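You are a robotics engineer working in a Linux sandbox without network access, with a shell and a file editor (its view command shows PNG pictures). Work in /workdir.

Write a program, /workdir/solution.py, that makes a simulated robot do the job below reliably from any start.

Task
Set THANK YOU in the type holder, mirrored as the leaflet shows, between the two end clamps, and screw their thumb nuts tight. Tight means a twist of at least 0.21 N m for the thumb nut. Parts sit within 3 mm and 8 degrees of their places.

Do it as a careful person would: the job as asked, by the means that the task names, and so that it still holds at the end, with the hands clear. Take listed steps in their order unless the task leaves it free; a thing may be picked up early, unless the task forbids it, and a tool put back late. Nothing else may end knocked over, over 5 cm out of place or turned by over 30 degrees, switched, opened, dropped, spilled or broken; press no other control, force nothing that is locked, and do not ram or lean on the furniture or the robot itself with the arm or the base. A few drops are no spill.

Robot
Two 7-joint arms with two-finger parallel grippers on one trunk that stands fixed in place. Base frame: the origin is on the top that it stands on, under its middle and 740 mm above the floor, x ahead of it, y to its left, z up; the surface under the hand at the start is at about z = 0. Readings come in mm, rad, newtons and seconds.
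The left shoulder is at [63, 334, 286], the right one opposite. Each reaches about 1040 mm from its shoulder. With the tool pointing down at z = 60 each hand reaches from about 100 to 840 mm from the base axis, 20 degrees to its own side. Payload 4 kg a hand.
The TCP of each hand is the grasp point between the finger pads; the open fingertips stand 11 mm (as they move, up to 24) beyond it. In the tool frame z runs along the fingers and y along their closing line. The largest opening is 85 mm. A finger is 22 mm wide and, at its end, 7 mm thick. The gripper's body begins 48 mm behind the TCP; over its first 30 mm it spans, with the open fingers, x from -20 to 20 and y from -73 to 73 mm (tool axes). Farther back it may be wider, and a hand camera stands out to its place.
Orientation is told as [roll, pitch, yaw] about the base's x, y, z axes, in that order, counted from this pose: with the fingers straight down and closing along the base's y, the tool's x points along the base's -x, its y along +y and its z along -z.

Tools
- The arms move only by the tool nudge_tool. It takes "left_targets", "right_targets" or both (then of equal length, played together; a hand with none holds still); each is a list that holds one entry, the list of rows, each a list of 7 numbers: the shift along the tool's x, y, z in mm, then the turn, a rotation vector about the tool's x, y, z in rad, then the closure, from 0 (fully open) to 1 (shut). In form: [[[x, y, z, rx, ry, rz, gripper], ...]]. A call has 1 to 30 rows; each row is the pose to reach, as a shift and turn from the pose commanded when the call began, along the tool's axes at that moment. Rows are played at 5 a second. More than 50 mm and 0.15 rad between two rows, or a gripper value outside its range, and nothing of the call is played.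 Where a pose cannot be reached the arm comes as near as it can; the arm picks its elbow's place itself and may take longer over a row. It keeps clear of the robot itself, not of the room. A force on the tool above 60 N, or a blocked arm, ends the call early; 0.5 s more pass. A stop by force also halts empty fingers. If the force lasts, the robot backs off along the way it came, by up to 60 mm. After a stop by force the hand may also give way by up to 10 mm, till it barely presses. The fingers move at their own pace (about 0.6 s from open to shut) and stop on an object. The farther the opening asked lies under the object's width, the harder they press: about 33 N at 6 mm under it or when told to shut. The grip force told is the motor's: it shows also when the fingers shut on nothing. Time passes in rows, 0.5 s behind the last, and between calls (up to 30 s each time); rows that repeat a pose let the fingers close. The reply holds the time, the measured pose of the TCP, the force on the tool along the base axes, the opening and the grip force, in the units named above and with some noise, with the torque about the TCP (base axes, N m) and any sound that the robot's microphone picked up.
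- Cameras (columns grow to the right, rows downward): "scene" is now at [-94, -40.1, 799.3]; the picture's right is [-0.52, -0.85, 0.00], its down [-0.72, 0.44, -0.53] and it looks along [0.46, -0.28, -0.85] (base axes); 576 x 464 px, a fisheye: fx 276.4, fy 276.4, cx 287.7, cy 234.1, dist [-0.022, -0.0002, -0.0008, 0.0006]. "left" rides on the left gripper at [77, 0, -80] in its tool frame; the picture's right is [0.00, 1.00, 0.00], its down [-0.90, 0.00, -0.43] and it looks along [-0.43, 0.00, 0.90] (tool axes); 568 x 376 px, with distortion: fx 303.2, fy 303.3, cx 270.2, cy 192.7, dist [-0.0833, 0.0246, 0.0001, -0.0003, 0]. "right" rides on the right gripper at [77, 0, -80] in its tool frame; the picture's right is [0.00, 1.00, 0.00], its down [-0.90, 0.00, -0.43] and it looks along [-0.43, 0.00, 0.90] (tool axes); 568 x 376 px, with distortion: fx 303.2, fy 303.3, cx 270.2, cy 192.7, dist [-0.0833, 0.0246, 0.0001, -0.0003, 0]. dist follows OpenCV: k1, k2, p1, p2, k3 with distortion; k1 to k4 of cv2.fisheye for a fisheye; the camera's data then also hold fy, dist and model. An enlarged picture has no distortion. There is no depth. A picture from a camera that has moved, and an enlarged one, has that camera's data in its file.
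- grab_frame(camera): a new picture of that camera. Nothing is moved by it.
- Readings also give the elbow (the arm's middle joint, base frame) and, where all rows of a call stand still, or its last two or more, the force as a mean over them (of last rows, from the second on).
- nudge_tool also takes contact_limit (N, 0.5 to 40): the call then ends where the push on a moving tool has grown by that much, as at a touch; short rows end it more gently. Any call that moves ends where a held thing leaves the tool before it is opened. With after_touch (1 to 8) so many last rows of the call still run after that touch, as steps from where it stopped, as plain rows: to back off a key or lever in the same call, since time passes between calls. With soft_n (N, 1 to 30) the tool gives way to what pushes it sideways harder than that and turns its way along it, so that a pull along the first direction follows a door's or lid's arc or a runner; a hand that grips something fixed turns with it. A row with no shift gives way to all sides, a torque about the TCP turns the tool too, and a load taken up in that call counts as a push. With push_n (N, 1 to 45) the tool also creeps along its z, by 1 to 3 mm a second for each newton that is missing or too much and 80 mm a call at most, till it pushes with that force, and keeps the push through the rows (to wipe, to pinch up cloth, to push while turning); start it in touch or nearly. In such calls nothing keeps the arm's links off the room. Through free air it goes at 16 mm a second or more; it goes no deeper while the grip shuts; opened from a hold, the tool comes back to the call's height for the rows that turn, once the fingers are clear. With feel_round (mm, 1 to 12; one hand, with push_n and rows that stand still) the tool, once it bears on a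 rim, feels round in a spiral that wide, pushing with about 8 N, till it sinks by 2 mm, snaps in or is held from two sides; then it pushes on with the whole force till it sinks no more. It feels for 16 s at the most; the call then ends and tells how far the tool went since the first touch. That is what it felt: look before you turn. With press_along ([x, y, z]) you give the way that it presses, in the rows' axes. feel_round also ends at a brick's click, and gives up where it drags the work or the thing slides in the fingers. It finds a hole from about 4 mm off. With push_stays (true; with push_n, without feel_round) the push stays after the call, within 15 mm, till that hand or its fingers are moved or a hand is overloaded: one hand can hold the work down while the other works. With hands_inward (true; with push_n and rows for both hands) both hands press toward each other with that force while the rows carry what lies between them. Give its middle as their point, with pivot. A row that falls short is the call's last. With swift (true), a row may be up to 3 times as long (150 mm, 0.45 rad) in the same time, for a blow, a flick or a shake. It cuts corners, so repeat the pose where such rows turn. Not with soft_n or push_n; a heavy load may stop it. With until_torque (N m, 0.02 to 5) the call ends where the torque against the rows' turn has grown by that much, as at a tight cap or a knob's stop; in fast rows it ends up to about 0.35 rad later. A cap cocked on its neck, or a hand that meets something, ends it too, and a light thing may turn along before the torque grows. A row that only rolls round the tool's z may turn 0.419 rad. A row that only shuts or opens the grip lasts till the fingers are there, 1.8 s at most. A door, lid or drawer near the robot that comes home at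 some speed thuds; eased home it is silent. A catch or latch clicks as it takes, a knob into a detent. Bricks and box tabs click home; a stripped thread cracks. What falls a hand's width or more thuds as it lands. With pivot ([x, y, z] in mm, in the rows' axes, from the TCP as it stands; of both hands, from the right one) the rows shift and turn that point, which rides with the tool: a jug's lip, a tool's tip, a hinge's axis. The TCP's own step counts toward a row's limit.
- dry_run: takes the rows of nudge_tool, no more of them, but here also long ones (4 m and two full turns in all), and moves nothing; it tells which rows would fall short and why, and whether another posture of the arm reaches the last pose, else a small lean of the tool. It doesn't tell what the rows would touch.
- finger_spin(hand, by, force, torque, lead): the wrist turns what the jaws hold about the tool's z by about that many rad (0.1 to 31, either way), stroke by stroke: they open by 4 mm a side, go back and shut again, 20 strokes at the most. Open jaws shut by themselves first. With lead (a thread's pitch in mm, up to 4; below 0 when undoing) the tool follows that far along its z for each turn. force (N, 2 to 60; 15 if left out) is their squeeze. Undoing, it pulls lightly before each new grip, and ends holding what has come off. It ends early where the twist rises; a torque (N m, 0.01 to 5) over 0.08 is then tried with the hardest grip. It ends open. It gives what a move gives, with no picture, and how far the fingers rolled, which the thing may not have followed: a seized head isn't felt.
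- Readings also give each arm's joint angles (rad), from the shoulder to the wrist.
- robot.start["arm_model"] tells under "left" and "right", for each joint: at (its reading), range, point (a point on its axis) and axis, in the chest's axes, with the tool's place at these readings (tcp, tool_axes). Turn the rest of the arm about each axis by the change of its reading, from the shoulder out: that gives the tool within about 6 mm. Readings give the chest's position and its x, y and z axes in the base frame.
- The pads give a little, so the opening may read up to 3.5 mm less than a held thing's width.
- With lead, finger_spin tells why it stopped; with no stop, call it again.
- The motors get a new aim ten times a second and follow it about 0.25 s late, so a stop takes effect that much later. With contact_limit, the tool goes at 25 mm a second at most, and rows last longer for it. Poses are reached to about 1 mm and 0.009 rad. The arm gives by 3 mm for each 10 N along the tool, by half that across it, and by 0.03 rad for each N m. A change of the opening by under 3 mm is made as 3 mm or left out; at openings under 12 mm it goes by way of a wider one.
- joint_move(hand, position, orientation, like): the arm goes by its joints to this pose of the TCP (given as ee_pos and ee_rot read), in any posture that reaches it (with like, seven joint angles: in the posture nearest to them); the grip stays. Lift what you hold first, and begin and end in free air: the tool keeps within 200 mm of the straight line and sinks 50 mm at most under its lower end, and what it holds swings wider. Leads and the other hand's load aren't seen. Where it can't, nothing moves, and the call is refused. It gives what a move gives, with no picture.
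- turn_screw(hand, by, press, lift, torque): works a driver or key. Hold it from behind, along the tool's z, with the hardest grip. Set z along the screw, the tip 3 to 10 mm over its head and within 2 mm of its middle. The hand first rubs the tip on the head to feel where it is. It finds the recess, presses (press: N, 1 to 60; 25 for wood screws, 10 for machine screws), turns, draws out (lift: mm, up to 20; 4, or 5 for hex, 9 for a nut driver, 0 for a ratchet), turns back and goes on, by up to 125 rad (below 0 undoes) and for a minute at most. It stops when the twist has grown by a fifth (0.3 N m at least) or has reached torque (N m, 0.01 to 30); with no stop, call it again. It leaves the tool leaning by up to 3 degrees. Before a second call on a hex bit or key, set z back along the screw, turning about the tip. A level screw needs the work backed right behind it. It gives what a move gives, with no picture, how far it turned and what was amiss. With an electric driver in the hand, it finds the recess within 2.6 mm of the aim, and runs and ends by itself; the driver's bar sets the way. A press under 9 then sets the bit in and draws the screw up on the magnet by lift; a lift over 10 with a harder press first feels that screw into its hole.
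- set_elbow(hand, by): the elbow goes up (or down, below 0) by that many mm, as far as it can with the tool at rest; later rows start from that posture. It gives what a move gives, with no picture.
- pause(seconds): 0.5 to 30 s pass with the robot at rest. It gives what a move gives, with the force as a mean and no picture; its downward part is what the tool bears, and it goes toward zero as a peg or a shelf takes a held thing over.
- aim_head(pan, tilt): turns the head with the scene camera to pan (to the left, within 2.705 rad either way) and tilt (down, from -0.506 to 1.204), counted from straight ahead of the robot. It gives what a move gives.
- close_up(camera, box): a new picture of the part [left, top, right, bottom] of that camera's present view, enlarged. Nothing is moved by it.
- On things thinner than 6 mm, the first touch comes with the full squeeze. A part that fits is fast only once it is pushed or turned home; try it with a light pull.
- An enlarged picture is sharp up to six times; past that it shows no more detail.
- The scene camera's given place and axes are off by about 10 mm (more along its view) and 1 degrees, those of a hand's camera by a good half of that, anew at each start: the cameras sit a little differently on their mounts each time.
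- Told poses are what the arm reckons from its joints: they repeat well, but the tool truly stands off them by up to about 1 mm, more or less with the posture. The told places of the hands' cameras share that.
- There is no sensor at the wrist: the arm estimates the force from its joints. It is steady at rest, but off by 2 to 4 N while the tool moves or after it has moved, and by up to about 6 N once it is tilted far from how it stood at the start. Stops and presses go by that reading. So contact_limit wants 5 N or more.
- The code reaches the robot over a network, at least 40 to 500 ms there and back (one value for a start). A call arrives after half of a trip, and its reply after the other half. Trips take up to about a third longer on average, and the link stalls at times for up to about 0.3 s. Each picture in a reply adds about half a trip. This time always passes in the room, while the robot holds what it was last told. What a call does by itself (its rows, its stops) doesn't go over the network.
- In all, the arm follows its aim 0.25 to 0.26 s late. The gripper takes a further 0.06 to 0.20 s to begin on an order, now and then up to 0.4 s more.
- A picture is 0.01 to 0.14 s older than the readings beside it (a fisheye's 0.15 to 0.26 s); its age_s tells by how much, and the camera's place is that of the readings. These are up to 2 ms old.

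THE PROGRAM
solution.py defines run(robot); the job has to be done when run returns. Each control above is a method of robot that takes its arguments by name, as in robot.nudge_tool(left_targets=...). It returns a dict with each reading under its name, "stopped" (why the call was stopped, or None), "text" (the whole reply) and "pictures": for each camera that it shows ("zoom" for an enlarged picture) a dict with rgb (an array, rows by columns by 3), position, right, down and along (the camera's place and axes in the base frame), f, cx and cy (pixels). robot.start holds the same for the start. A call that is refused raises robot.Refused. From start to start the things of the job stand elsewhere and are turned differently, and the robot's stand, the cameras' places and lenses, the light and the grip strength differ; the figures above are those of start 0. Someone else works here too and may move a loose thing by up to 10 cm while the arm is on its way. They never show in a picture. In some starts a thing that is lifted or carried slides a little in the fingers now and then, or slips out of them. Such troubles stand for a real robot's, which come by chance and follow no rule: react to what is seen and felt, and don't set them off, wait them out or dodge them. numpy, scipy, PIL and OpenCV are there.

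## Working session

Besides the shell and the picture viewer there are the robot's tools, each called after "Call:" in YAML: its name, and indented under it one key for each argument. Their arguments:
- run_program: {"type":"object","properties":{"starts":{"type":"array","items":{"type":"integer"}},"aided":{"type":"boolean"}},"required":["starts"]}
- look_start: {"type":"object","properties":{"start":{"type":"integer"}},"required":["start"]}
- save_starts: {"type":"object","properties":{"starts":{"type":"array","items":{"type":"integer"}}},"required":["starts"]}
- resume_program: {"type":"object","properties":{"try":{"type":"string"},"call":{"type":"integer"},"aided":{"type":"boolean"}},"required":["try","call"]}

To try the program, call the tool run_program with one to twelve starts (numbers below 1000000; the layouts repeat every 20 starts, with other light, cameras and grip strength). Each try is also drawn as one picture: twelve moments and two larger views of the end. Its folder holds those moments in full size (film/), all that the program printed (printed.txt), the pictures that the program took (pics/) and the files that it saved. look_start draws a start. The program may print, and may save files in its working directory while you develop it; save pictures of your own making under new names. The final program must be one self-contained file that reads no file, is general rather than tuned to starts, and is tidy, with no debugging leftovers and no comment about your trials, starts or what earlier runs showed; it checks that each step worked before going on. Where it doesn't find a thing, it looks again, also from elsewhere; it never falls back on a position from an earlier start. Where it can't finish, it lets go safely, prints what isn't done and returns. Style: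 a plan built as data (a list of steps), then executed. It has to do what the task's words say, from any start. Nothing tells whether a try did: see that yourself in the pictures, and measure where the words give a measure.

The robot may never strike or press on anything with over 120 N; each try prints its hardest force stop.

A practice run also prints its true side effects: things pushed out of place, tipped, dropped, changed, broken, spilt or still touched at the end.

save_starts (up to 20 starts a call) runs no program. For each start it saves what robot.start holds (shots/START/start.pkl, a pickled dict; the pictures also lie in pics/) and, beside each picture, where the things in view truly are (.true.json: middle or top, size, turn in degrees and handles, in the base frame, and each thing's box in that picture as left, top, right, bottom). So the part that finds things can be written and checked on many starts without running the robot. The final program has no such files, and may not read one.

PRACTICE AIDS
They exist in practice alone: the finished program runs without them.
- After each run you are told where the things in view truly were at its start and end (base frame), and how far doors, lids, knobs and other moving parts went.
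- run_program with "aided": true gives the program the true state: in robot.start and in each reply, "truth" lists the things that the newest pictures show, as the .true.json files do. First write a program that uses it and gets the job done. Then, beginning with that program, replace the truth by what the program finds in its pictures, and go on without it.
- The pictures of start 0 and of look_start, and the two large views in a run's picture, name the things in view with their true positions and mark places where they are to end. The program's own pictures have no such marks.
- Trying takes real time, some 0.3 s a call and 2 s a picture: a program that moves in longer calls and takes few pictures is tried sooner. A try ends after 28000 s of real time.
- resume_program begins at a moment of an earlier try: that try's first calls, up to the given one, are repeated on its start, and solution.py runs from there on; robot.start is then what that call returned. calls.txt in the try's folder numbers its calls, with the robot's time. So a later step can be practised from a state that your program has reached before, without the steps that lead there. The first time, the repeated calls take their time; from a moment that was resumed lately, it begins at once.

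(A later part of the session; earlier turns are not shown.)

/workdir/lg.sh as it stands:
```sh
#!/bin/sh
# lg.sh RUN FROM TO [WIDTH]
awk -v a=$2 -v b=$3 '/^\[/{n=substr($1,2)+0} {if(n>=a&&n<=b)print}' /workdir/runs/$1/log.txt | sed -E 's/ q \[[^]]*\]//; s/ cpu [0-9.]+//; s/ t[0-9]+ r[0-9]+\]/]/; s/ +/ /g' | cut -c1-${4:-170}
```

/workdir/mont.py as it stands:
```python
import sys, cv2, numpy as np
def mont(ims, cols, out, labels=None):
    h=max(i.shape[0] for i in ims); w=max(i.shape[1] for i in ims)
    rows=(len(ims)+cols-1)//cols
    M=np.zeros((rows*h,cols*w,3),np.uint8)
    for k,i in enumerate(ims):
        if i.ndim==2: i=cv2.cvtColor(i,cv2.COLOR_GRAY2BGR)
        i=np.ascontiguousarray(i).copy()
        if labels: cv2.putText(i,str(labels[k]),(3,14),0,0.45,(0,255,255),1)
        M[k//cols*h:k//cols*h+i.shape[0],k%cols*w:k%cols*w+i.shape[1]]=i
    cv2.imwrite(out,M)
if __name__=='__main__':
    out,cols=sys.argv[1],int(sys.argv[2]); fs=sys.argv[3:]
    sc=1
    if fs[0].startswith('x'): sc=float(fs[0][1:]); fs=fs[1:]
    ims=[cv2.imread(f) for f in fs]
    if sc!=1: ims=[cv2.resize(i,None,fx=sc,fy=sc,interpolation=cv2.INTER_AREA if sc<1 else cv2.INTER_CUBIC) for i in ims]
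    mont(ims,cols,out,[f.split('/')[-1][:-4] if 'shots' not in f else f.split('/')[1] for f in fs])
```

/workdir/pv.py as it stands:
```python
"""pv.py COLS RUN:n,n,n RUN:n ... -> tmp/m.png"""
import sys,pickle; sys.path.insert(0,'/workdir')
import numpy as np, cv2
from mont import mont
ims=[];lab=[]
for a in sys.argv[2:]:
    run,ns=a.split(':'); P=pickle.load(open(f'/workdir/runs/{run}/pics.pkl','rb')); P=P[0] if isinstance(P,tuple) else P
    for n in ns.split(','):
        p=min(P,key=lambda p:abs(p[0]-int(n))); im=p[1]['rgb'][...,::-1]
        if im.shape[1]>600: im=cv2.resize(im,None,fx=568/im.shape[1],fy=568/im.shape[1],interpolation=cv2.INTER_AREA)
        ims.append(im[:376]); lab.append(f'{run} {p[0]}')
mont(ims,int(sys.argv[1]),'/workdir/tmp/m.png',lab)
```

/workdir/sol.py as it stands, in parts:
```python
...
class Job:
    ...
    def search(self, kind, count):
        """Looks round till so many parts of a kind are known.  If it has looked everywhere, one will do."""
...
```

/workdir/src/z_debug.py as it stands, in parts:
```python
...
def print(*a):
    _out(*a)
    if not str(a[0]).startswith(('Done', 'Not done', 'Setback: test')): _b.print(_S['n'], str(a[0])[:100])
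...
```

View /workdir/tmp/m.png

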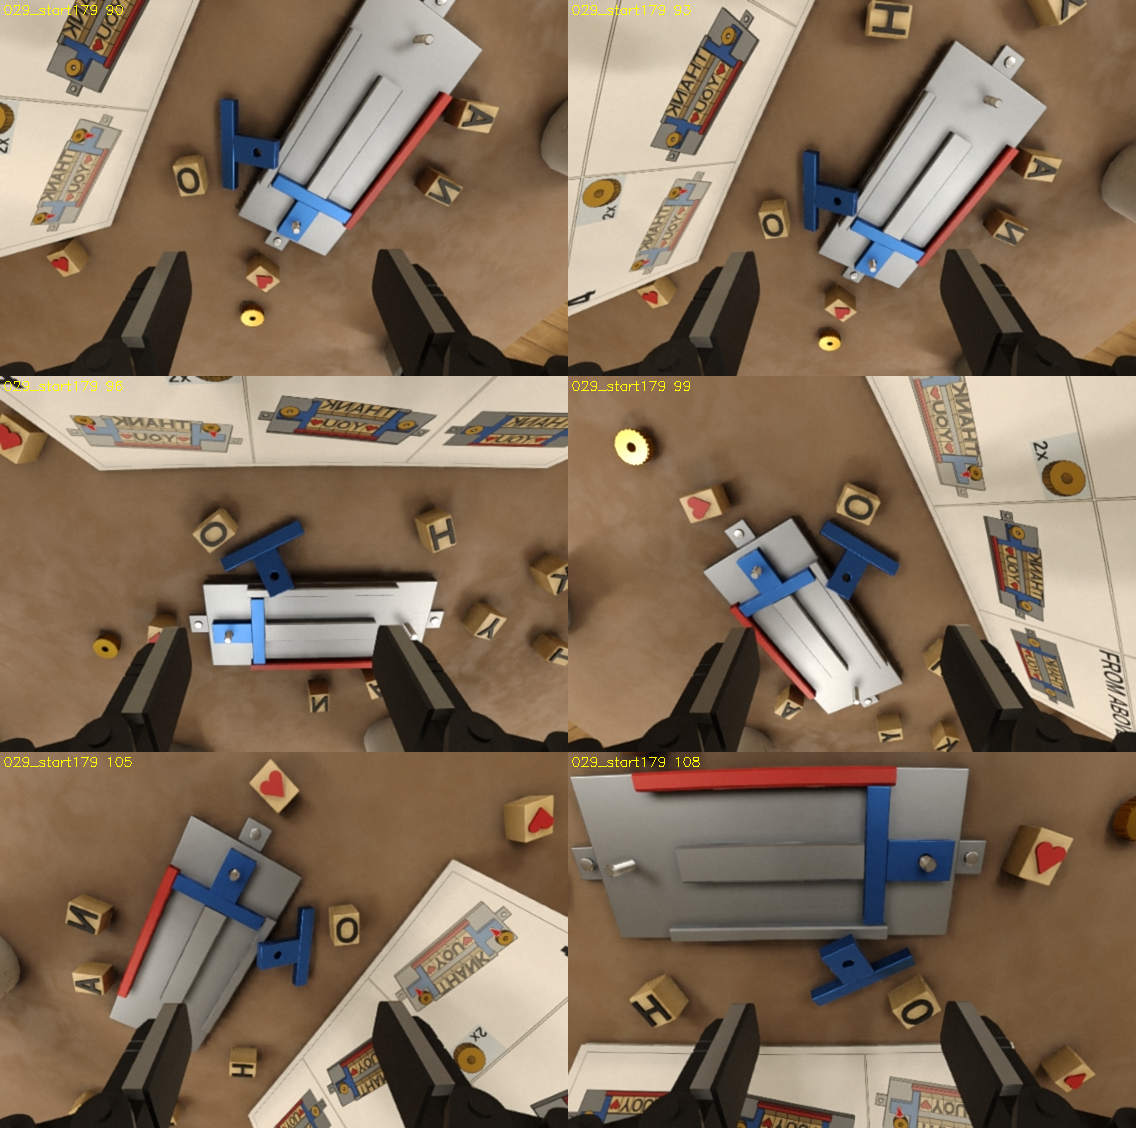

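```bash
cd /workdir; cat src/b_vision.py
```

```text
# ---------------------------------------------------------------------------------- seeing

# How far a guess may be off along and about its axes, and how far from it edges are sought, pass by pass.
HOLDER_FIT = ([15, 15, 8, 0.02, 0.02, 0.03], (15, 5, 2))
STANDING_FIT = ([3, 3, 0.1, 0.002, 0.002, 0.1], (3, 1.5, 1.2))
HELD_FIT = ([2, 2, 1, 0.01, 0.05, 0.02], (3, 1.5, 1.2))


class View:
    """A picture with its camera; the mount takes the told frame of the camera to the true one."""

    def __init__(self, picture, mount):
        axes = np.array([picture[name] for name in ("right", "down", "along")], float).T
        self.told = rigid(picture["position"], Rotation.from_matrix(axes).as_matrix())
        self.camera = self.told @ mount
        self.picture = picture
        self.rgb = np.asarray(picture["rgb"], np.float32)

    @property
    def eye(self):
        return self.camera[:3, 3]

    @cached_property
    def tints(self):
        """The log of each pixel's colour against that of the brown table round about."""
        coarse = self.rgb[::8, ::8].copy()
        brownness = log_ratio(coarse, 0, 2)
        brown = brownness >= min(0.2, brownness.max())
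        coarse[~brown] = np.median(coarse[brown], axis=0)
        table = cv2.resize(cv2.medianBlur(coarse.astype(np.uint8), 25), self.rgb.shape[1::-1])
        return np.log((self.rgb + 8) / (table + np.float32(8)))

    def pixels(self, points):
        lens, local = self.picture, apply(inv(self.camera), points)
        across = np.maximum(norm(local[..., :2], axis=-1), 1e-9)
        angle = np.arctan2(across, local[..., 2])
        if lens.get("model") == "fisheye":
            radius = angle * np.polyval([*lens["dist"][3::-1], 1], angle ** 2)
        else:
            radius = np.tan(np.minimum(angle, 1.2))
            if "dist" in lens:
                radius = radius * np.polyval([*lens["dist"][1::-1], 1], radius ** 2)
        focal = np.array([lens["f"], lens.get("fy", lens["f"])])
        return local[..., :2] * (radius / across)[..., None] * focal + [lens["cx"], lens["cy"]]

    def sample(self, picture, points, outside):
        pixels = self.pixels(points).astype(np.float32)
        return cv2.remap(picture, pixels, None, cv2.INTER_LINEAR, borderValue=(outside,) * 3)

    def colours(self, points):
        """The colours at a 2-D array of points; nan outside the picture."""
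        return self.sample(self.rgb, points, np.nan)

    def footprint(self, base):
        """The least and greatest x and y, in the frame base, of the table that is in the picture."""
        points = grid(np.arange(-700, 701, 20), np.arange(-400, 401, 20), 15)
        inside = points[np.isfinite(self.colours(apply(base, points))[..., 0])][:, :2]
        return (inside.min(0) - 20, inside.max(0) + 20) if len(inside) else (np.zeros(2), np.zeros(2))


def seen_height(view, edges, place):
    """The height at which each edge point shows in the outline: its foot where it faces the camera."""
    facing = ((apply(inv(place), view.eye)[:2] - edges[:, :2]) * edges[:, 2:4]).sum(1) > 0
    return np.where(facing, edges[:, 5], edges[:, 4])


def trace(view, edges, place, reach):
    """Looks across each edge point for its step in colour.

    Returns rows of x, y, normal and height of the point, and the ray to the step in the camera's frame.
    """
    xy, normal, weights, height = edges[:, :2], edges[:, 2:4], edges[:, 6:], seen_height(view, edges, place)
    points, across = np.c_[xy, np.nan_to_num(height)], np.c_[normal, np.zeros(len(xy))]
    offsets = np.linspace(-1.3, 1.3, 41) * reach
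    spacing = offsets[1] - offsets[0]
    pixel = norm(view.eye - place[:3, 3]) / view.picture["f"]
    blur = max(spacing, 0.6 * pixel)
    profiles = view.colours(apply(place, points[:, None] + offsets[:, None] * across[:, None]))
    slopes = -gaussian_filter1d(profiles, blur / spacing, axis=1, order=1, mode="nearest") * blur / spacing
    steps = np.where(weights.any(1, keepdims=True), (slopes * weights[:, None]).sum(-1), norm(slopes, axis=-1))
    steps = np.nan_to_num(steps)
    peaks = (steps[:, 1:-1] > steps[:, :-2]) & (steps[:, 1:-1] >= steps[:, 2:])
    best = 1 + (peaks * steps[:, 1:-1] * np.exp(-(offsets[1:-1] / reach) ** 2)).argmax(1)
    before, peak, after = (steps[np.arange(len(best)), best + k] for k in (-1, 0, 1))
    found = (peak > 2) & (peak > before) & (peak >= after) & np.isfinite(height)
    shift = offsets[best] + spacing * (after - before) / np.maximum(2 * (2 * peak - before - after), 1e-6)
    rays = apply(inv(view.camera) @ place, points + shift[:, None] * across)
    return np.c_[xy, normal, height, rays][found]


def misfit(traced, camera, place):
    """How far outside its edge each traced ray meets the thing."""
    local = inv(place) @ camera
    eye, rays = local[:3, 3], traced[:, 5:] @ local[:3, :3].T
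    hits = eye[:2] + rays[:, :2] * ((traced[:, 4] - eye[2]) / rays[:, 2])[:, None]
    return ((hits - traced[:, :2]) * traced[:, 2:4]).sum(1)


def solve(misfits, start, spread, noise):
    """Robust least squares for values that lie about spread from zero, and a swelling of the outline."""
    spread = np.r_[spread, 0.3]

    def residuals(scaled):
        values = scaled * spread
        errors = (misfits(values[:-1]) - values[-1]) / noise
        return np.r_[np.sign(errors) * np.sqrt(np.log1p(errors ** 2)), scaled]

    return least_squares(residuals, np.r_[start, 0] / spread, method="lm", max_nfev=400).x[:-1] * spread[:-1]


def fit(view, edges, guess, spread, reaches, turn=0.0):
    """Lays the edges on the picture.  Returns their frame, the share that agrees, and the traced rows.

    The spread tells how far the guess may be off, along and about its axes turned by turn.
    """
    centre = frame(z=np.nanmean(edges[:, 4]), yaw=turn)
    pixel = norm(view.eye - guess[:3, 3]) / view.picture["f"]

    def place(values):
        return guess @ centre @ twist(values) @ inv(centre)

    values = np.zeros(6)
    for reach in reaches:
        traced = trace(view, edges, place(values), reach)
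        values = solve(lambda v: misfit(traced, view.camera, place(v)), values, spread, reach / 4)
    agree = np.abs(misfit(traced, view.camera, place(values))) < max(0.5, 0.8 * pixel)
    return place(values), agree.sum() / np.isfinite(seen_height(view, edges, place(values))).sum(), traced


def log_ratio(rgb, above, below):
    return np.log((rgb[..., above] + 8) / (rgb[..., below] + 8))


def glare(rgb):
    return np.clip((rgb[..., 0] - 215) / 30, 0, 1.3)


def brassiness(rgb):
    """Brass is a deep yellow, unless it mirrors a lamp."""
    return np.minimum(log_ratio(rgb, 1, 2) + glare(rgb), 1.4)


def evidence(view, material, known=()):
    """A picture that is 1 where a material shows, -1 where it does not, and 0 where that tells nothing."""
    red, green, blue = np.moveaxis(view.tints, -1, 0)
    yellow = green - blue
    if material == "wood":
        level = np.minimum(yellow + np.clip(green / 2 - 0.09, -0.14, 0.14), 0.6 - yellow) / 0.06
    elif material == "brass":
        level = np.maximum((yellow - 0.6) / 0.15, np.minimum(glare(view.rgb) - 1, 0))
    else:
        level = (blue - red - 0.7) / 0.2
    picture = np.clip(level, -1, 1).astype(np.float32)
    for part in known:
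        if part.shape.material == material:
            cv2.fillConvexPoly(picture, cv2.convexHull(view.pixels(part.corners(1.5)).astype(np.int32)), 0)
    return picture


def cover(view, picture, skin, places):
    """For each frame, the evidence summed over what shows of the skin, and the solid angle of that."""
    turns = places[:, :3, :3].transpose(0, 2, 1)
    points = skin[:, :3] @ turns + places[:, None, :3, 3]
    rays = view.eye - points
    angles = np.maximum(0, (skin[:, 3:] @ turns * rays).sum(-1)) / norm(rays, axis=-1) ** 3
    return (angles * view.sample(picture, points, 0)).sum(1), angles.sum(1)


def agreement(view, part):
    """From 1 where all of the part's outline is filled with its material, to -1 where none is."""
    found, whole = cover(view, evidence(view, part.shape.material), part.shape.skin, part.place[None])
    return found[0] / whole[0]


def blobs(view, base, material, known):
    """Points over the table at which the material shows outside the known parts, the plainest first."""
    points = apply(base, grid(np.arange(-660, 661, 3), np.arange(-370, 371, 3), 14))
    shows = np.maximum(view.sample(evidence(view, material, known), points, 0), 0)
    share = cv2.blur(shows, (7, 7)) - 1.5 * cv2.blur(shows, (35, 35))
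    peaks = (share > 0.3) & (share == cv2.dilate(share, np.ones((5, 5))))
    return points[peaks][np.argsort(-share[peaks])]


def fill(views, pictures, shape, point, level, sides, tilting):
    """The frame near a point in which a shape covers the most evidence, with that sum and its share.

    Trial frames on the given sides of the shape climb by random steps; the poorer ones drop out.
    """
    dice = np.random.default_rng(0)
    skin = dice.permutation(shape.skin - (0, 0, shape.height / 2, 0, 0, 0))
    places = np.array([frame(*point, yaw) @ rigid((0, 0, 0), side) for side in sides for yaw in (0, pi / 6, pi / 3)])
    for count, brood, spots, sizes in ((72, 5, 300, (10, 3)), (24, 8, 500, (4, 1)), (6, 16, len(skin), (2, 0.3))):
        places = np.resize(places, (count, 4, 4))
        for size in np.geomspace(*sizes, 20):
            steps = dice.normal(0, size, (count * brood, 6)) * dice.integers(0, 2, (count * brood, 6))
            steps[::brood] = 0
            turns = Rotation.from_rotvec(steps[:, 3:] * (tilting, tilting, 1) / 25).as_matrix()
            trials = np.repeat(places, brood, axis=0)
            trials[:, :3, :3] = turns @ trials[:, :3, :3]
            trials[:, :3, 3] += steps[:, :3]
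            trials[:, 2, 3] = np.maximum(trials[:, 2, 3], level - (trials[:, 2, :3] @ skin[:, :3].T).min(1))
            found, whole = np.sum([cover(*pair, skin[:spots], trials) for pair in zip(views, pictures)], axis=0)
            best = np.arange(count) * brood + found.reshape(count, brood).argmax(1)
            best = best[np.argsort(-found[best])]
            places = trials[best]
    return places[0] @ frame(z=-shape.height / 2), found[best[0]], found[best[0]] / whole[best[0]]


def locate(views, kind, point, known, level):
    """The part near a point that best fills the outlines in several views, and the share that it fills.

    It counts as lying flat unless it plainly leans.  If so, one of the lines for gripping it is levelled.
    A flat nut is taken to be upright, as only a close view tells which way up it is.
    """
    shape = SHAPES[kind]
    pictures = [evidence(view, shape.material, known) for view in views]
    all_sides = Rotation.create_group("O").as_matrix()
    sides, least = ([np.eye(3)], 0.65) if kind == "nut" else (all_sides, 0.95)
    flat = fill(views, pictures, shape, point, level, sides, tilting=False)
    leaning = fill(views, pictures, shape, point, level, all_sides, tilting=True)
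    place, _, share = flat if flat[1] > least * leaning[1] else leaning
    if kind == "clamp" and place[2, 2] < 0:  # both its sides are alike
        place = place @ twist((0, 0, shape.height, pi, 0, 0))
    line = min((line for line, _, _ in shape.grasps), key=lambda line: abs((place @ line)[2, 1]))
    return stray(kind, frame(*pose_of(place @ line)) @ inv(line), level), share


# For each family: its mark in a picture, the least contrast and likeness, the template's cell and half size.
FAMILIES = {
    "letter": (lambda rgb: -np.log(rgb[..., 1:].max(-1) + 20), 0.25, 0.8, 1.5, 13),
    "heart": (lambda rgb: log_ratio(rgb, 0, 1) - np.abs(log_ratio(rgb, 1, 2)) / 2, 0.3, 0.85, 1.5, 13),
    "clamp": (lambda rgb: np.minimum(log_ratio(rgb, 2, 0), 0.5), 0.3, 0.65, 3.0, 21),
    "nut": (brassiness, 0.4, 0.65, 1.5, 13),
}


@cache
def templates(family):
    """The kinds and yaws of a family's templates, with their figures and the cells that count."""
    cell, half = FAMILIES[family][3:]
    size, fine = 2 * half + 1, 8

    def draw(polygons, yaw):
        canvas = np.zeros((size * fine, size * fine), np.float32)
        turned = [np.array(p) @ frame(yaw=yaw)[:2, :2].T * fine / cell + (size * fine - 1) / 2 for p in polygons]
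        cv2.fillPoly(canvas, [np.round(p).astype(np.int32) for p in turned], 1)
        return cv2.GaussianBlur(cv2.resize(canvas, (size, size), interpolation=cv2.INTER_AREA), (0, 0), 0.6)

    labels, figures, supports = [], [], []
    for kind, shape in SHAPES.items():
        if shape.family == family:
            for yaw in np.arange(0, 2 * pi / shape.symmetry - 0.01, pi / 20):
                figure = draw(shape.polygons, yaw)
                if family in ("letter", "heart"):
                    support = draw([both_sides([(10.5, -14.5), (10.5, 14.5)])], yaw) > 0.5
                else:
                    support = cv2.dilate(figure, cv2.getStructuringElement(cv2.MORPH_ELLIPSE, (7, 7))) > 0.5
                    support &= draw([arc(0, 0, 6, 0, 360, 13)], 0) < 0.5
                labels.append((kind, yaw))
                figures.append(figure.ravel())
                supports.append(support.ravel() / support.sum())
    return labels, np.array(figures, np.float32).T, np.array(supports, np.float32).T


def match(view, base, family):
    """The parts of a family that stand on the plane of the frame base, as (likeness, part), best first."""
    mark, least_contrast, least_likeness, cell, half = FAMILIES[family]
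    labels, figures, supports = templates(family)
    height, size = SHAPES[labels[0][0]].height, 2 * half + 1
    low, high = view.footprint(base)
    if (high - low).min() < cell * size:
        return []
    points = grid(np.arange(low[0], high[0], cell / 2), np.arange(low[1], high[1], cell / 2), height)
    marks = mark(cv2.GaussianBlur(view.colours(apply(base, points)), (0, 0), 1))[::2, ::2]
    seen = np.isfinite(marks)
    marks = np.where(seen, marks - np.median(marks[seen]), 0).astype(np.float32)
    disc = cv2.getStructuringElement(cv2.MORPH_ELLIPSE, (half | 1, half | 1))
    standing_out = cv2.blur(marks - cv2.erode(marks, np.ones((size, size))), (half, half))
    likely = (standing_out > least_contrast / 2) & cv2.erode(seen.astype(np.uint8), disc).astype(bool)
    if family == "letter":
        likely &= cv2.dilate(marks, disc) - cv2.erode(marks, disc) > least_contrast
    windows = np.lib.stride_tricks.sliding_window_view(np.pad(marks, half), (size, size))
    centred = figures - (figures * supports).sum(0)
    variance = (centred ** 2 * supports).sum(0)
    hits, cells = [], np.argwhere(likely)
    for chunk in np.array_split(cells, len(cells) // 4000 + 1):
        patches = windows[chunk[:, 0], chunk[:, 1]].reshape(len(chunk), size * size)
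        contrast = patches @ (centred * supports) / variance
        scatter = np.maximum(patches ** 2 @ supports - (patches @ supports) ** 2, 1e-6)
        likeness = contrast * np.sqrt(variance / scatter) * (contrast > least_contrast)
        hits += [(row.max(), row.argmax(), *points[2 * i, 2 * j, :2])
                 for row, (i, j) in zip(likeness, chunk) if row.max() > least_likeness]
    found = []
    for likeness, index, x, y in sorted(hits, reverse=True):
        if all(np.hypot(x - u, y - v) > cell * half for _, _, u, v in found):
            found.append((likeness, index, x, y))
    parts = [(likeness, Part(labels[index][0], base @ frame(x, y, 0, labels[index][1])))
             for likeness, index, x, y in found]
    return [(likeness, part) for likeness, part in parts if is_borne_out(view, part)]


def is_borne_out(view, part):
    """Whether a part is wholly in the picture and shows its material.  A nut may glare and show only its edges."""
    if not np.isfinite(view.colours(part.corners()[None])).all():
        return False
    return agreement(view, part) > 0 or part.kind == "nut" and fit(view, part.shape.edges, part.place, *STANDING_FIT)[1] > 0.75


def find_holder(view):
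    """The holder's frame, roughly: a red rail of the right length with the grey plate beside it."""
    points = grid(np.arange(-100, 800, 2.0), np.arange(-700, 700, 2.0), RAIL_TOP - 3)
    red = np.nan_to_num(log_ratio(view.colours(points), 0, 1)) > 0.7
    count, labels = cv2.connectedComponents(red.astype(np.uint8))
    for label in range(1, count):
        spots = points[labels == label][:, :2]
        if len(spots) > 100:
            variances, axes = np.linalg.eigh(np.cov(spots.T))
            width, length = np.sqrt(12 * variances)
            if width < 30 and 125 < length < 185:
                for sign in (1, -1):
                    holder = frame(*spots.mean(0), 0, np.arctan2(*(sign * axes[::-1, 1]))) @ frame(y=50)
                    plate = view.colours(apply(holder, grid(np.arange(-70, 71, 5), np.arange(-30, 41, 5), 15)))
                    if np.median(np.abs(log_ratio(plate, 0, 2))) < 0.25:
                        return holder
    return None


def best_outline(view, base, mark, outside, inside, xs, ys, yaws):
    """The frame in which mark is highest at the points inside against the points outside."""
    shifts = grid(xs, ys).reshape(-1, 1, 3)
    scores = []
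    for yaw in yaws:
        inner, outer = (mark(view.colours(apply(base, shifts + apply(frame(yaw=yaw), points))))
                        for points in (inside, outside))
        scores.append(np.nan_to_num(inner - outer).mean(1))
    turn, shift = np.unravel_index(np.argmax(scores), np.shape(scores))
    return base @ frame(*shifts[shift, 0], yaws[turn]), np.max(scores)


def table_likeness(view, holder):
    """A function that is near 1 for the colours of the table round the holder, and near 0 for others."""
    around = view.colours(apply(holder, grid(np.arange(-300, 301, 5), np.arange(-200, 81, 5))))
    table = np.nanmedian(log_ratio(around, 0, 2))
    return lambda rgb: np.exp(-((log_ratio(rgb, 0, 2) - table) / (0.35 * table)) ** 2)


def find_leaflet(view, holder):
    """The frame at the middle of the foot of the leaflet's front sheet, and how well it stands out."""
    table = table_likeness(view, holder)

    def border(inset):
        up = np.arange(10, 100, 6.0)
        sides = [np.c_[np.full(len(up), s * (210 - inset)), up / 2, up * 0.87] for s in (1, -1)]
        return np.vstack([grid(np.arange(-200, 201, 10), [inset / 2], inset * 0.87)[0], *sides])

    return best_outline(view, holder, lambda rgb: 1 - table(rgb), border(-7), border(7),
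                        np.arange(-260, 261, 5), np.arange(70, 300, 4), np.radians(np.arange(-12, 13, 1.5)))


def find_wall(view, holder):
    """A frame on the table's far edge, with y toward the wall, and how well that edge stands out."""
    xs = np.arange(-650, 651, 10)
    return best_outline(view, holder, table_likeness(view, holder), grid(xs, [10])[0], grid(xs, [-10])[0],
                        [0], np.arange(280, 600, 4), np.radians(np.arange(-6, 7)))


# How far a camera may be off its told frame, and the holder off a first estimate.
HAND_MOUNT, SCENE_MOUNT = [8, 8, 8, 0.015, 0.015, 0.015], [10, 10, 15, 0.02, 0.02, 0.02]
FREE_ON_TABLE = [30, 30, 0.05, 0.001, 0.001, 0.05]


def fit_holder(view, guess):
    """The best of the holder's fits round a guess, since a camera may be off by more than one fit reaches."""
    shifts = grid(*[np.arange(-36, 37, 18)] * 2).reshape(-1, 3)
    return max((fit(view, HOLDER_EDGES, guess @ frame(*shift), *HOLDER_FIT) for shift in shifts),
               key=lambda found: found[1])


def calibrate(views, traces, holder, mount_spread, holder_spread):
    """The camera's mount and the holder's frame that agree best with the holder's traced edges."""
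    def misfits(values):
        mount, place = twist(values[:6]), holder @ twist(values[6:])
        return np.concatenate([misfit(traced, view.told @ mount, place) / norm(view.eye - holder[:3, 3]) * 200
                               for view, traced in zip(views, traces)])

    values = np.zeros(12)
    for noise in (10, 2, 0.4):
        values = solve(misfits, values, np.r_[mount_spread, holder_spread], noise)
    return twist(values[:6]), holder @ twist(values[6:]), np.median(np.abs(misfits(values)))
```

```bash
cd /workdir; ./lg.sh 029_start167 150 215 200; cat runs/029_start167/printed.txt | tail -30
```

```text
[150] fit share 0.86 n 123 d [ 0.38 0.58 0.47 -0.08 0.45 -0.17] at [409.28 193.07 56.37 -2.36]
[151] nudge l 14 {'contact_limit': 14} [406.4, 191.5, 48.0] [0.0, -0.007, -2.358] F [-0.5, 1.5, 8.9] w 32.1 4.7 
[151] lower ((3, 35), (3, 13.0), (3, 13.0), (3, -2.5)) -> -0.4 part [ 3.03 -0.23 -0.43 -0.18 0.15 -0.26]
[152] fit share 0.64 n 96 d [-0.42 -0.29 -0.03 -0.01 0.07 0.11] at [406.67 191.34 11.97 -2.36]
[153] nudge l 1 {'contact_limit': 14} [408.2, 193.7, 48.1] [0.002, -0.009, -2.358] F [-0.4, 0.7, 4.3] w 32.1 1.6 
[153] lower ((0, 0.5),) -> -0.0 part [-0.44 -0.71 -0.02 0.01 0.05 -0.15]
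[154] nudge l 1 [408.2, 193.8, 48.0] [0.0, -0.009, -2.358] F [-0.3, 1.2, 3.3] w 42.0 1.3 
[155] nudge l 1 [409.2, 193.2, 92.3] [0.005, -0.009, -2.358] F [-0.7, 1.3, 1.2] w 42.0 1.1 
[156] fit share 0.87 n 127 d [-0.39 -0.67 -0.03 0.01 0.02 -0.22] at [408.47 193.37 12.06 -2.36]
Done: set the H at x 24, y 28.
[156] plan set the T at x 48, y 28: left RELOC pick [303.96 379.89 38.16 3.61 -0.2 ] put [358.66 452.7 37.98 4.13 -0.2 ]
[158] nudge l 6 [314.3, 383.7, 92.4] [-0.002, -0.199, -2.668] F [0.1, -0.3, 2.5] w 42.0 2.5 
[159] notice T[300, 377, 27] | T T U Y heart heart nut nut unseen 233
[159] fit share 0.98 n 97 d [-1.11 1.08 -0.01 0. 0.01 -1.45] at [298.7 377.15 -0.37 0.45]
[160] nudge l 15 {'contact_limit': 14} [302.9, 378.7, 37.6] [-0.002, -0.201, -2.695] F [1.3, 0.9, 1.2] w 42.0 4.7 
[161] nudge l 1 [303.0, 378.7, 37.8] [-0.002, -0.201, -2.695] F [1.3, 0.8, 1.9] w 32.1 1.6 
[162] nudge l 2 [313.1, 384.1, 92.7] [-0.002, -0.199, -2.695] F [-0.2, 1.4, 1.3] w 32.1 1.8 
[164] nudge l 4 [365.0, 462.1, 91.6] [0.002, -0.199, -2.157] F [0.4, 0.6, 1.4] w 32.1 2.2 
[165] notice | T U Y heart heart nut nut unseen 231
[166] nudge l 15 {'contact_limit': 14} [358.9, 452.6, 37.8] [0.002, -0.201, -2.159] F [-0.9, 2.0, 3.9] w 32.1 6.3 
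[166] lower ((0, 25), (0, -1)) -> -0.2 part [ 0.05 -0.35 -0.18 -0.16 0. -0.12]
[167] nudge l 1 [358.7, 452.6, 36.7] [0.002, -0.201, -2.159] F [0.4, 3.0, 1.5] w 42.0 1.8 
[168] nudge l 2 [364.8, 461.2, 92.0] [-0.002, -0.2, -2.159] F [1.4, 1.4, 2.3] w 42.0 1.3 
[168] plan set the T at x 48, y 28: left final pick [356.07 448.89 36.27 4.13 -0. ] put [391.55 175.61 48.94 0.79 0. ]
[170] nudge l 2 [355.6, 449.0, 91.9] [0.0, -0.005, -2.159] F [0.9, 1.8, 1.9] w 42.0 1.6 
[171] notice T[356, 449, 54] | T T U Y heart heart nut nut unseen 230
[171] fit share 0.89 n 97 d [-0.35 -0.35 0.03 0.01 -0.11 2.61] at [356.51 448.66 -0.51 0.99]
[172] nudge l 15 {'contact_limit': 14} [356.7, 448.2, 37.0] [0.0, -0.003, -2.15] F [1.1, 1.1, 1.7] w 42.0 5.1 
[173] nudge l 1 [356.0, 448.4, 36.9] [0.0, -0.003, -2.15] F [0.1, 0.2, 0.7] w 32.1 1.6 
[174] nudge l 2 [355.5, 448.5, 91.8] [0.0, -0.003, -2.15] F [0.7, 1.5, 0.5] w 32.1 1.7 
[176] nudge l 20 [402.1, 224.2, 91.4] [-0.002, -0.002, 1.344] F [-0.5, 1.9, 2.0] w 32.1 6.3 
[178] nudge l 4 [391.4, 175.5, 91.6] [0.0, -0.002, 0.787] F [1.4, 1.5, 2.2] w 32.1 2.1 
[179] fit share 0.94 n 95 d [ 3.11 0.37 -0.37 0.17 -0.27 0.27] at [389.52 173.09 54.41 -2.35]
[180] nudge l 13 {'contact_limit': 14} [393.0, 177.9, 59.4] [0.0, -0.002, 0.78] F [0.6, 0.3, 2.0] w 32.1 4.8 ["stopped in row 13 (left hand): the force on the tool changed by as much as was asked; the
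[180] lower ((3, 35), (3, 13.0), (0.0, 13.0), (0.0, -2.5)) -> 10.1 part [ 0.34 -0.29 10.08 0.07 -0.05 -0.02]
[181] fit share 0.95 n 95 d [-0.12 0.07 0.04 0.01 -0.08 0.14] at [391.38 175.66 22.04 -2.35]
[182] nudge l 1 [393.0, 178.1, 99.9] [-0.002, -0.002, 0.78] F [0.4, 0.8, 2.0] w 32.1 1.3 
[183] nudge l 15 {'contact_limit': 14} [393.4, 178.1, 58.4] [0.004, -0.005, 0.782] F [-0.8, 0.1, 0.3] w 32.1 4.4 ["stopped in row 15 (left hand): the force on the tool changed by as much as was asked;
[183] lower ((3, 35), (3, 13.0), (0.0, 13.0), (0.0, -2.5)) -> 8.9 part [-0.51 -0.21 8.9 -0.32 0.19 0.24]
[184] fit share 0.82 n 95 d [ 2.53 -0.34 -0.05 0.01 0.11 -0.34] at [389.1 173.94 21.95 -2.36]
[185] nudge l 1 [393.3, 177.5, 98.4] [-0.002, 0.002, 0.772] F [1.2, 2.1, 0.8] w 32.1 1.7 
[186] nudge l 15 {'contact_limit': 14} [394.8, 179.5, 60.5] [-0.002, 0.003, 0.78] F [-3.3, -0.7, 1.8] w 32.1 6.3 ["stopped in row 14 (left hand): the force on the tool changed by as much as was asked;
[186] lower ((3, 35), (3, 13.0), (0.0, 13.0), (0.0, -2.5)) -> 12.0 part [ 1.18 -0.39 11.96 0.25 -0.25 -0.22]
[187] fit share 0.95 n 96 d [ 2.67 -0.43 -0.02 0.01 0.03 0.23] at [389.55 174.54 21.98 -2.36]
[188] nudge l 1 [396.2, 179.7, 100.5] [-0.004, 0.0, 0.782] F [0.6, 0.5, 1.3] w 32.1 1.9 
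[189] nudge l 19 {'contact_limit': 14} [395.5, 179.8, 59.7] [-0.002, 0.01, 0.78] F [-1.9, -1.0, 3.1] w 32.1 8.7 ["stopped in row 18 (left hand): the force on the tool changed by as much as was asked; 
[189] lower ((14, 35), (14, 13.0), (0.0, 13.0), (0.0, -2.5)) -> 9.1 part [ 1.68 -0.42 9.09 -0.09 -0.27 0.02]
[190] fit share 0.93 n 95 d [-0.69 -0.16 -0.03 0.02 0.08 0.02] at [389.98 174.85 21.97 -2.36]
[191] nudge l 1 [397.4, 181.0, 99.6] [0.004, 0.004, 0.78] F [-0.6, 1.6, 0.3] w 32.1 1.6 
[192] nudge l 13 {'contact_limit': 14} [379.4, 163.0, 66.2] [0.005, 0.004, 0.78] F [1.8, 2.3, 1.2] w 32.1 4.0 
[193] nudge l 12 {'contact_limit': 14} [395.7, 180.0, 59.8] [0.0, 0.012, 0.78] F [-1.7, -0.4, 5.6] w 32.1 4.9 ["stopped in row 12 (left hand): the force on the tool changed by as much as was asked; th
[193] lower ((26, 35), (26, 13.0), (0.0, 13.0), (0.0, -2.5)) -> 10.0 part [ 1.38 -0.69 9.95 -0.2 0.06 0.03]
[194] fit share 0.94 n 96 d [ 0.58 0.11 0.01 0.01 -0.01 -0.09] at [389.8 174.61 22.01 -2.36]
[195] nudge l 1 [397.6, 181.5, 98.7] [0.0, 0.011, 0.78] F [0.4, 2.0, 1.7] w 32.1 1.5 
Setback: the T block does not go down between the rails.
[197] nudge l 5 [319.0, 329.1, 93.1] [0.003, 0.009, 0.986] F [1.5, 1.6, 0.7] w 32.1 3.0 
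[198] notice | T U Y heart heart nut nut unseen 228
[199] nudge l 15 {'contact_limit': 14} [318.6, 327.9, 42.4] [0.0, 0.016, 0.984] F [1.9, 0.8, 2.1] w 32.1 5.7 ["stopped in row 15 (left hand): the force on the tool changed by as much as was asked; the
[199] lower ((0, 25), (0, -1)) -> 4.9 part [ 0.08 0.32 4.87 -0.06 -0.12 0.16]
[200] nudge l 1 [318.6, 328.0, 42.3] [0.0, 0.016, 0.984] F [2.1, 1.0, 1.4] w 42.0 2.2 
[201] nudge l 2 [319.4, 329.0, 92.2] [-0.002, 0.016, 0.984] F [-0.6, 0.1, 1.0] w 42.0 1.2 
[201] plan set the T at x 48, y 28: right final pick [313.6 321.62 36.58 4.13 -0. ] put [392.15 176.77 48.9 3.93 -0. ]
[203] nudge l 12 [351.8, 685.9, 331.1] [0.002, 0.0, 2.522] F [1.2, 1.1, 2.6] w 42.0 3.8 
[205] nudge r 15 [314.3, 321.1, 90.1] [0.001, -0.004, -2.157] F [2.3, -0.7, 0.9] w 42.0 4.0 
[206] set_e r 0 {'by': 300} [313.9, 321.2, 90.8] [0.0, -0.002, -2.155] F [0.6, 0.0, 0.1] w 42.0 1.5 ['right hand out of reach, approached as far as the arm can: row 1']
[207] notice T[318, 327, -126] | T T U Y heart heart nut nut unseen 225
[207] fit share 1.00 n 98 d [ 1.05 -0.25 0.02 -0. 0.11 2.49] at [317.46 326.2 -0.09 -2.16]
[208] nudge r 15 {'contact_limit': 14} [317.6, 326.2, 36.0] [0.0, -0.002, -2.155] F [2.3, -1.3, 0.0] w 42.0 4.7 
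[209] nudge r 1 [317.4, 326.2, 36.0] [-0.002, -0.002, -2.155] F [2.4, -1.1, 0.5] w 32.1 2.8 
[210] nudge r 2 [317.8, 325.9, 92.2] [-0.002, -0.002, -2.155] F [0.4, -1.5, -0.9] w 32.1 1.8 
[212] nudge r 4 [391.9, 176.5, 93.0] [-0.007, 0.002, -2.356] F [2.0, -0.2, 0.1] w 32.1 2.3 
[213] fit share 0.97 n 95 d [-0.7 0.4 0.08 0.17 0.24 0.26] at [392.55 176.95 56.27 -2.35]
[214] nudge r 14 {'contact_limit': 14} [390.0, 175.7, 84.9] [0.005, 0.0, -2.363] F [1.4, -1.5, 1.4] w 32.1 3.2 ["stopped in row 7 (right hand): the force on the tool changed by as much as was asked; t
[214] lower ((3, 35), (3, 13.0), (0.0, 13.0), (0.0, -2.5)) -> 36.1 part [ 1.57 -0.17 36.08 0.42 0.32 -0.16]
[215] nudge r 1 [390.1, 174.9, 125.5] [-0.002, -0.007, -2.363] F [1.9, 0.5, -0.1] w 32.1 1.3 
195 Setback: the T block does not go down between the rails.
end 369 546.6
```

```bash
cd /workdir; ./lg.sh 029_start167 215 250 200; python3 pv.py 3 029_start167:156,179,181,184,187,190,194,213,216
```

```text
[215] nudge r 1 [390.1, 174.9, 125.5] [-0.002, -0.007, -2.363] F [1.9, 0.5, -0.1] w 32.1 1.3 
[216] fit share 0.92 n 92 d [ 0.17 -0.23 0.4 0. 0.3 -0.02] at [390.36 175.02 89.17 -2.36]
[217] nudge r 11 {'contact_limit': 14} [389.2, 173.9, 83.9] [-0.002, -0.005, -2.363] F [2.0, -1.0, 1.9] w 32.1 3.8 
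[218] nudge r 11 {'contact_limit': 14} [389.4, 175.0, 83.2] [-0.002, -0.014, -2.352] F [1.3, -1.7, 1.0] w 32.1 2.5 ["stopped in row 4 (right hand): the force on the tool changed by as much as was aske
[218] lower ((3, 35), (3, 13.0), (0.0, 13.0), (0.0, -2.5)) -> 34.8 part [ 3.17 -0.6 34.77 0.02 -0.18 0.45]
[219] nudge r 1 [389.9, 174.3, 123.0] [-0.002, -0.012, -2.354] F [-0.1, -1.2, 1.4] w 32.1 1.3 
[220] fit share 0.90 n 90 d [-0.4 0.53 1.19 -0.15 0.59 -0.05] at [390.69 174.21 87.86 -2.35]
[221] nudge r 11 {'contact_limit': 14} [389.4, 174.2, 81.7] [0.002, -0.025, -2.363] F [0.7, -0.7, 0.8] w 32.1 4.1 
[222] nudge r 11 {'contact_limit': 14} [391.9, 177.5, 47.7] [0.005, -0.021, -2.363] F [0.6, -2.3, 5.7] w 32.1 4.4 
[222] lower ((3, 35), (3, 13.0), (0.0, 13.0), (0.0, -2.5)) -> 0.5 part [-0.57 0.15 0.47 0.27 0.01 -0.22]
[223] fit share 0.84 n 88 d [-0.58 -0.7 -0.01 -0.01 -0.04 -0.15] at [392.22 177.58 11.99 -2.36]
[224] nudge r 1 {'contact_limit': 14} [392.2, 176.8, 47.7] [0.002, -0.023, -2.363] F [0.8, 0.0, 1.0] w 32.1 1.3 
[224] lower ((0, 0.5),) -> -0.1 part [-0.33 0.05 -0.1 -0.23 -0.07 -0.38]
[225] nudge r 1 [392.2, 176.7, 47.6] [0.002, -0.023, -2.363] F [0.9, -0.1, -0.1] w 42.0 1.1 
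[226] nudge r 1 [392.4, 177.1, 91.4] [0.004, -0.023, -2.363] F [1.5, -0.5, -0.2] w 42.0 1.0 
[227] fit share 0.81 n 94 d [ 0.25 0.3 0. -0.01 -0.01 -0.39] at [392.16 176.32 12.1 -2.36]
Done: set the T at x 48, y 28.
[227] plan set the heart at x -49, y -28: left final pick [608.15 422.99 36.32 1.26 0. ] put [419.87 284.21 48.67 0.79 0. ]
[229] nudge l 11 [606.5, 422.0, 91.5] [0.003, 0.003, 1.25] F [0.4, 0.2, 2.2] w 42.0 3.5 
[230] notice heart[610, 422, 126] nut[661, 375, -135] O[542, 365, 27] | O T U Y heart heart nut nut unseen 219
[230] fit share 0.97 n 60 d [-0.29 0.13 0.01 0.01 0.06 -1.39] at [609.98 421.53 -0.47 2.17]
[230] plan set the heart at x -49, y -28: left final pick [609.98 421.53 36.32 2.17 -0. ] put [419.87 284.21 48.67 3.93 -0. ]
[232] nudge l 7 [609.3, 421.0, 92.1] [0.002, 0.0, 2.169] F [1.7, 2.4, 2.1] w 42.0 2.4 
[233] notice nut[662, 375, -135] heart[611, 422, 126] O[543, 365, 27] | O T U Y heart heart nut nut unseen 218
[233] fit share 0.97 n 59 d [ 0.14 0.77 -0. -0. -0. -1.86] at [609.92 421.5 -0.48 2.17]
[234] nudge l 15 {'contact_limit': 14} [609.1, 420.9, 36.1] [0.002, -0.002, 2.166] F [0.0, 0.4, 1.5] w 42.0 4.6 
[235] nudge l 1 [609.1, 420.9, 36.2] [0.002, 0.0, 2.166] F [0.0, 0.3, 1.2] w 32.1 2.3 
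[236] nudge l 2 [609.3, 420.7, 91.9] [0.002, 0.0, 2.166] F [-0.6, 2.1, 0.6] w 32.1 2.8 
[238] nudge r 13 [288.7, -243.4, 134.7] [-0.005, 0.0, -2.984] F [0.6, -0.4, -0.5] w 42.0 6.0 
[240] nudge l 13 [418.5, 283.7, 91.4] [-0.002, 0.002, -2.367] F [0.6, 2.2, 1.5] w 32.1 5.7 
[241] fit share 0.95 n 58 d [ 1.36 0.62 -0.22 -0. -0.3 -0.14] at [417.96 282.41 54.37 -2.37]
[242] nudge l 14 {'contact_limit': 14} [417.9, 283.5, 49.8] [-0.002, 0.0, -2.36] F [0.6, 1.1, 3.3] w 32.1 5.8 ["stopped in row 14 (left hand): the force on the tool changed by as much as was asked; th
[242] lower ((3, 35), (3, 13.0), (3, 13.0), (3, -2.5)) -> 0.9 part [ 3.19 -0.41 0.9 -0.22 -0.2 -0.33]
[243] fit share 0.78 n 60 d [ 0.12 -0.01 -0.03 0.01 -0.08 -0.27] at [416.72 281.63 11.97 -2.37]
[244] nudge l 2 {'contact_limit': 14} [420.3, 285.6, 49.9] [-0.002, 0.0, -2.351] F [0.5, 0.2, 2.8] w 32.1 1.5 
[244] lower ((0, 0.5),) -> 0.2 part [ 0.8 -0.24 0.21 -0.09 0.03 -0.09]
[245] nudge l 1 [420.5, 285.6, 49.9] [-0.002, 0.0, -2.351] F [0.3, 3.2, 1.6] w 42.0 1.3 
[246] nudge l 1 [420.4, 285.4, 92.1] [0.005, 0.005, -2.349] F [2.4, 1.4, 1.8] w 42.0 0.8 
[247] fit share 0.82 n 53 d [ 0.02 0.4 -0. -0. -0.03 0.63] at [420.14 283.82 11.86 -2.35]
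Done: set the heart at x -49, y -28.
[247] plan set the U at x -25, y -28: right final pick [ 96.83 189.82 36.92 2.2 0. ] put [403.26 268.27 48.75 3.93 -0. ]
[249] nudge l 9 [461.1, 551.1, 330.2] [0.002, 0.0, -1.725] F [0.9, 1.1, 2.3] w 42.0 2.8 
```

View /workdir/tmp/m.png

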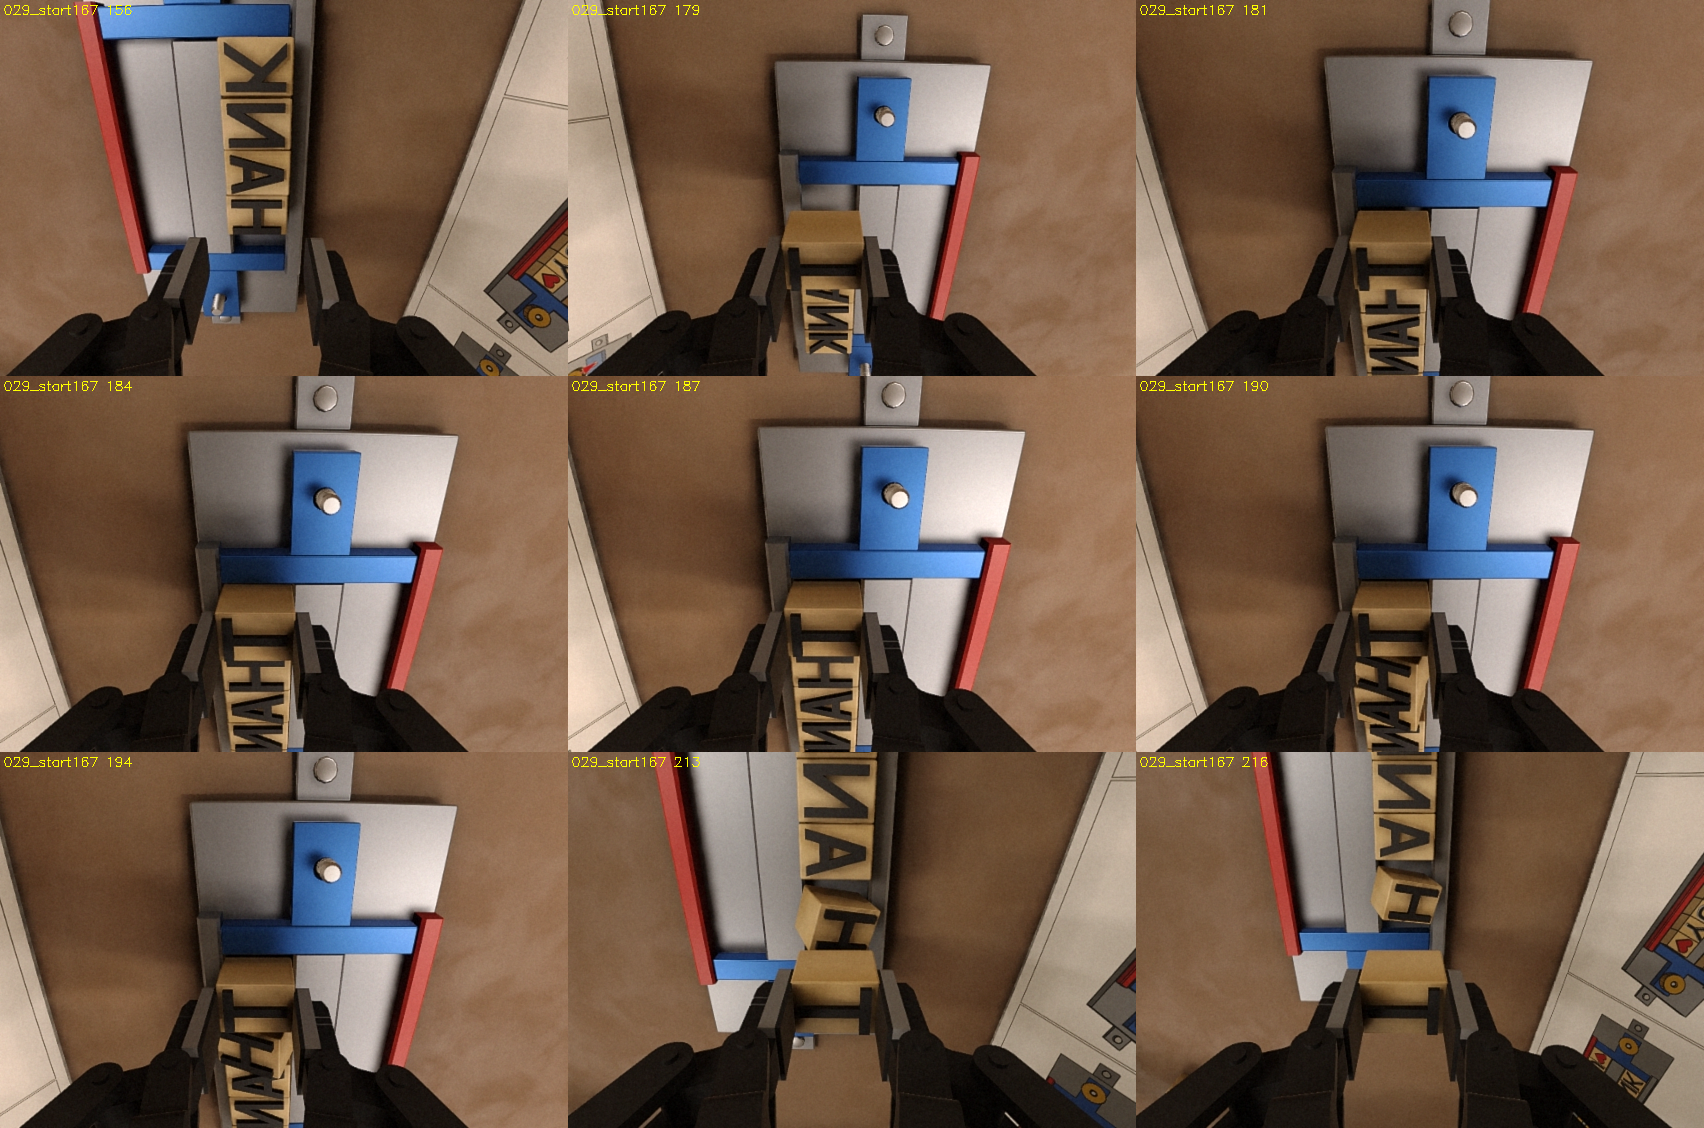

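```bash
cd /workdir; cat > tmp/st_set.py <<'E'
import re,glob,sys,collections
import numpy as np
tot=collections.Counter(); bad=collections.Counter(); offs=collections.defaultdict(list)
for f in sorted(glob.glob('runs/02[2-9]_start*/log.txt')):
    step=None; seq=[]
    for l in open(f):
        m=re.search(r'plan set the (\w+) at x (-?\d+), y (-?\d+)',l)
        if m: step=(m[2],m[3]); kind=m[1]
        m=re.search(r'lower \(\((\d+), 35\).*-> (-?[\d.]+) part \[(.*)\]',l)
        if m: seq.append((float(m[2]),[float(v) for v in m[3].split()][:2]))
        if (l.startswith('Done: set') or 'does not go down' in l) and seq:
            tot[step]+=1
            if seq[0][0]>5: bad[step]+=1; print(f.split('/')[1],kind,step,seq)
            seq=[]
print({k:(bad[k],tot[k]) for k in tot})
E
python3 tmp/st_set.py; cat src/c_arm.py | sed -n '/^class Arm/,$p' | sed -n '/def play/,$p'
```

```text
022_start71 N ('-25', '28') [(26.8, [-8.25, -0.25]), (1.7, [-3.19, -0.05])]
023_start97 N ('-25', '28') [(25.7, [7.88, 0.04]), (1.1, [3.6, -0.39])]
025_start105 T ('48', '28') [(9.8, [0.69, 0.49]), (10.3, [-0.21, -0.35]), (-0.5, [0.16, 0.25])]
027_start151 T ('48', '28') [(9.1, [1.15, -0.13]), (0.7, [-0.01, 0.2])]
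027_start151 heart ('48', '-28') [(13.3, [2.04, 0.24]), (0.1, [-0.01, -0.25])]
029_start167 T ('48', '28') [(10.1, [0.34, -0.29]), (8.9, [-0.51, -0.21]), (12.0, [1.18, -0.39]), (9.1, [1.68, -0.42]), (10.0, [1.38, -0.69])]
029_start167 T ('48', '28') [(36.1, [1.57, -0.17]), (34.8, [3.17, -0.6]), (0.5, [-0.57, 0.15])]
{('-49', '28'): (0, 81), ('-25', '28'): (2, 81), ('-0', '28'): (0, 81), ('24', '28'): (0, 58), ('48', '28'): (4, 59), ('-49', '-28'): (0, 58), ('-25', '-28'): (0, 58), ('-0', '-28'): (0, 58), ('24', '-28'): (0, 57), ('48', '-28'): (1, 57)}
    def play(self, path, **options):
        self.way_back = []
        return self.nudge(self.rows(path), frame(*path[-1]), **options)

    def move(self, *poses, stride=STRIDE, **options):
        """Goes through the poses on straight lines.  Returns why it ended early, or None."""
        path = subdivide([self.pose, *poses], stride)
        for stretch in np.array_split(path, (len(path) - 1) // ROWS + 1):
            hindrance = self.play(stretch, **options)
            if hindrance:
                return hindrance
        return None

    def go(self, *poses):
        hindrance = self.move(*poses)
        if hindrance:
            raise Setback(f"the {self.name} arm did not get through: {hindrance}")

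    def feel(self, *poses):
        """Goes slowly.  Returns whether it got there without being stopped by a touch."""
        return not self.move(*poses, stride=4, contact_limit=14)

    def set_opening(self, opening):
        self.opening = opening
        self.stay()

    def would_pass(self, path):
        reply = self.robot.dry_run(**{f"{self.name}_targets": [self.rows(path)]})
        return "fall short" not in reply["text"]

    def raise_elbow(self):
        self.read(self.robot.set_elbow(hand=self.name, by=300), self.aim)

    def unfold(self, pose):
        """Goes by its joints into the plain posture for an upright pose."""
        with suppress(self.robot.Refused):
            self.read(self.robot.joint_move(hand=self.name, position=pose[:3].tolist(),
                                            orientation=[0, 0, float(wrap(pose[3]))], like=self.posture(pose).tolist()))

    def spin(self, force, torque):
        """Turns what is between the fingers down its thread.  Returns whether it came tight."""
        reply = self.robot.finger_spin(hand=self.name, by=31, lead=THREAD_LEAD, force=force, torque=torque)
        self.read(reply)
        return "torque asked" in (reply["stopped"] or "")

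    def look(self):
        return View(self.robot.grab_frame(camera=self.name)["pictures"][self.name], self.mount)
```

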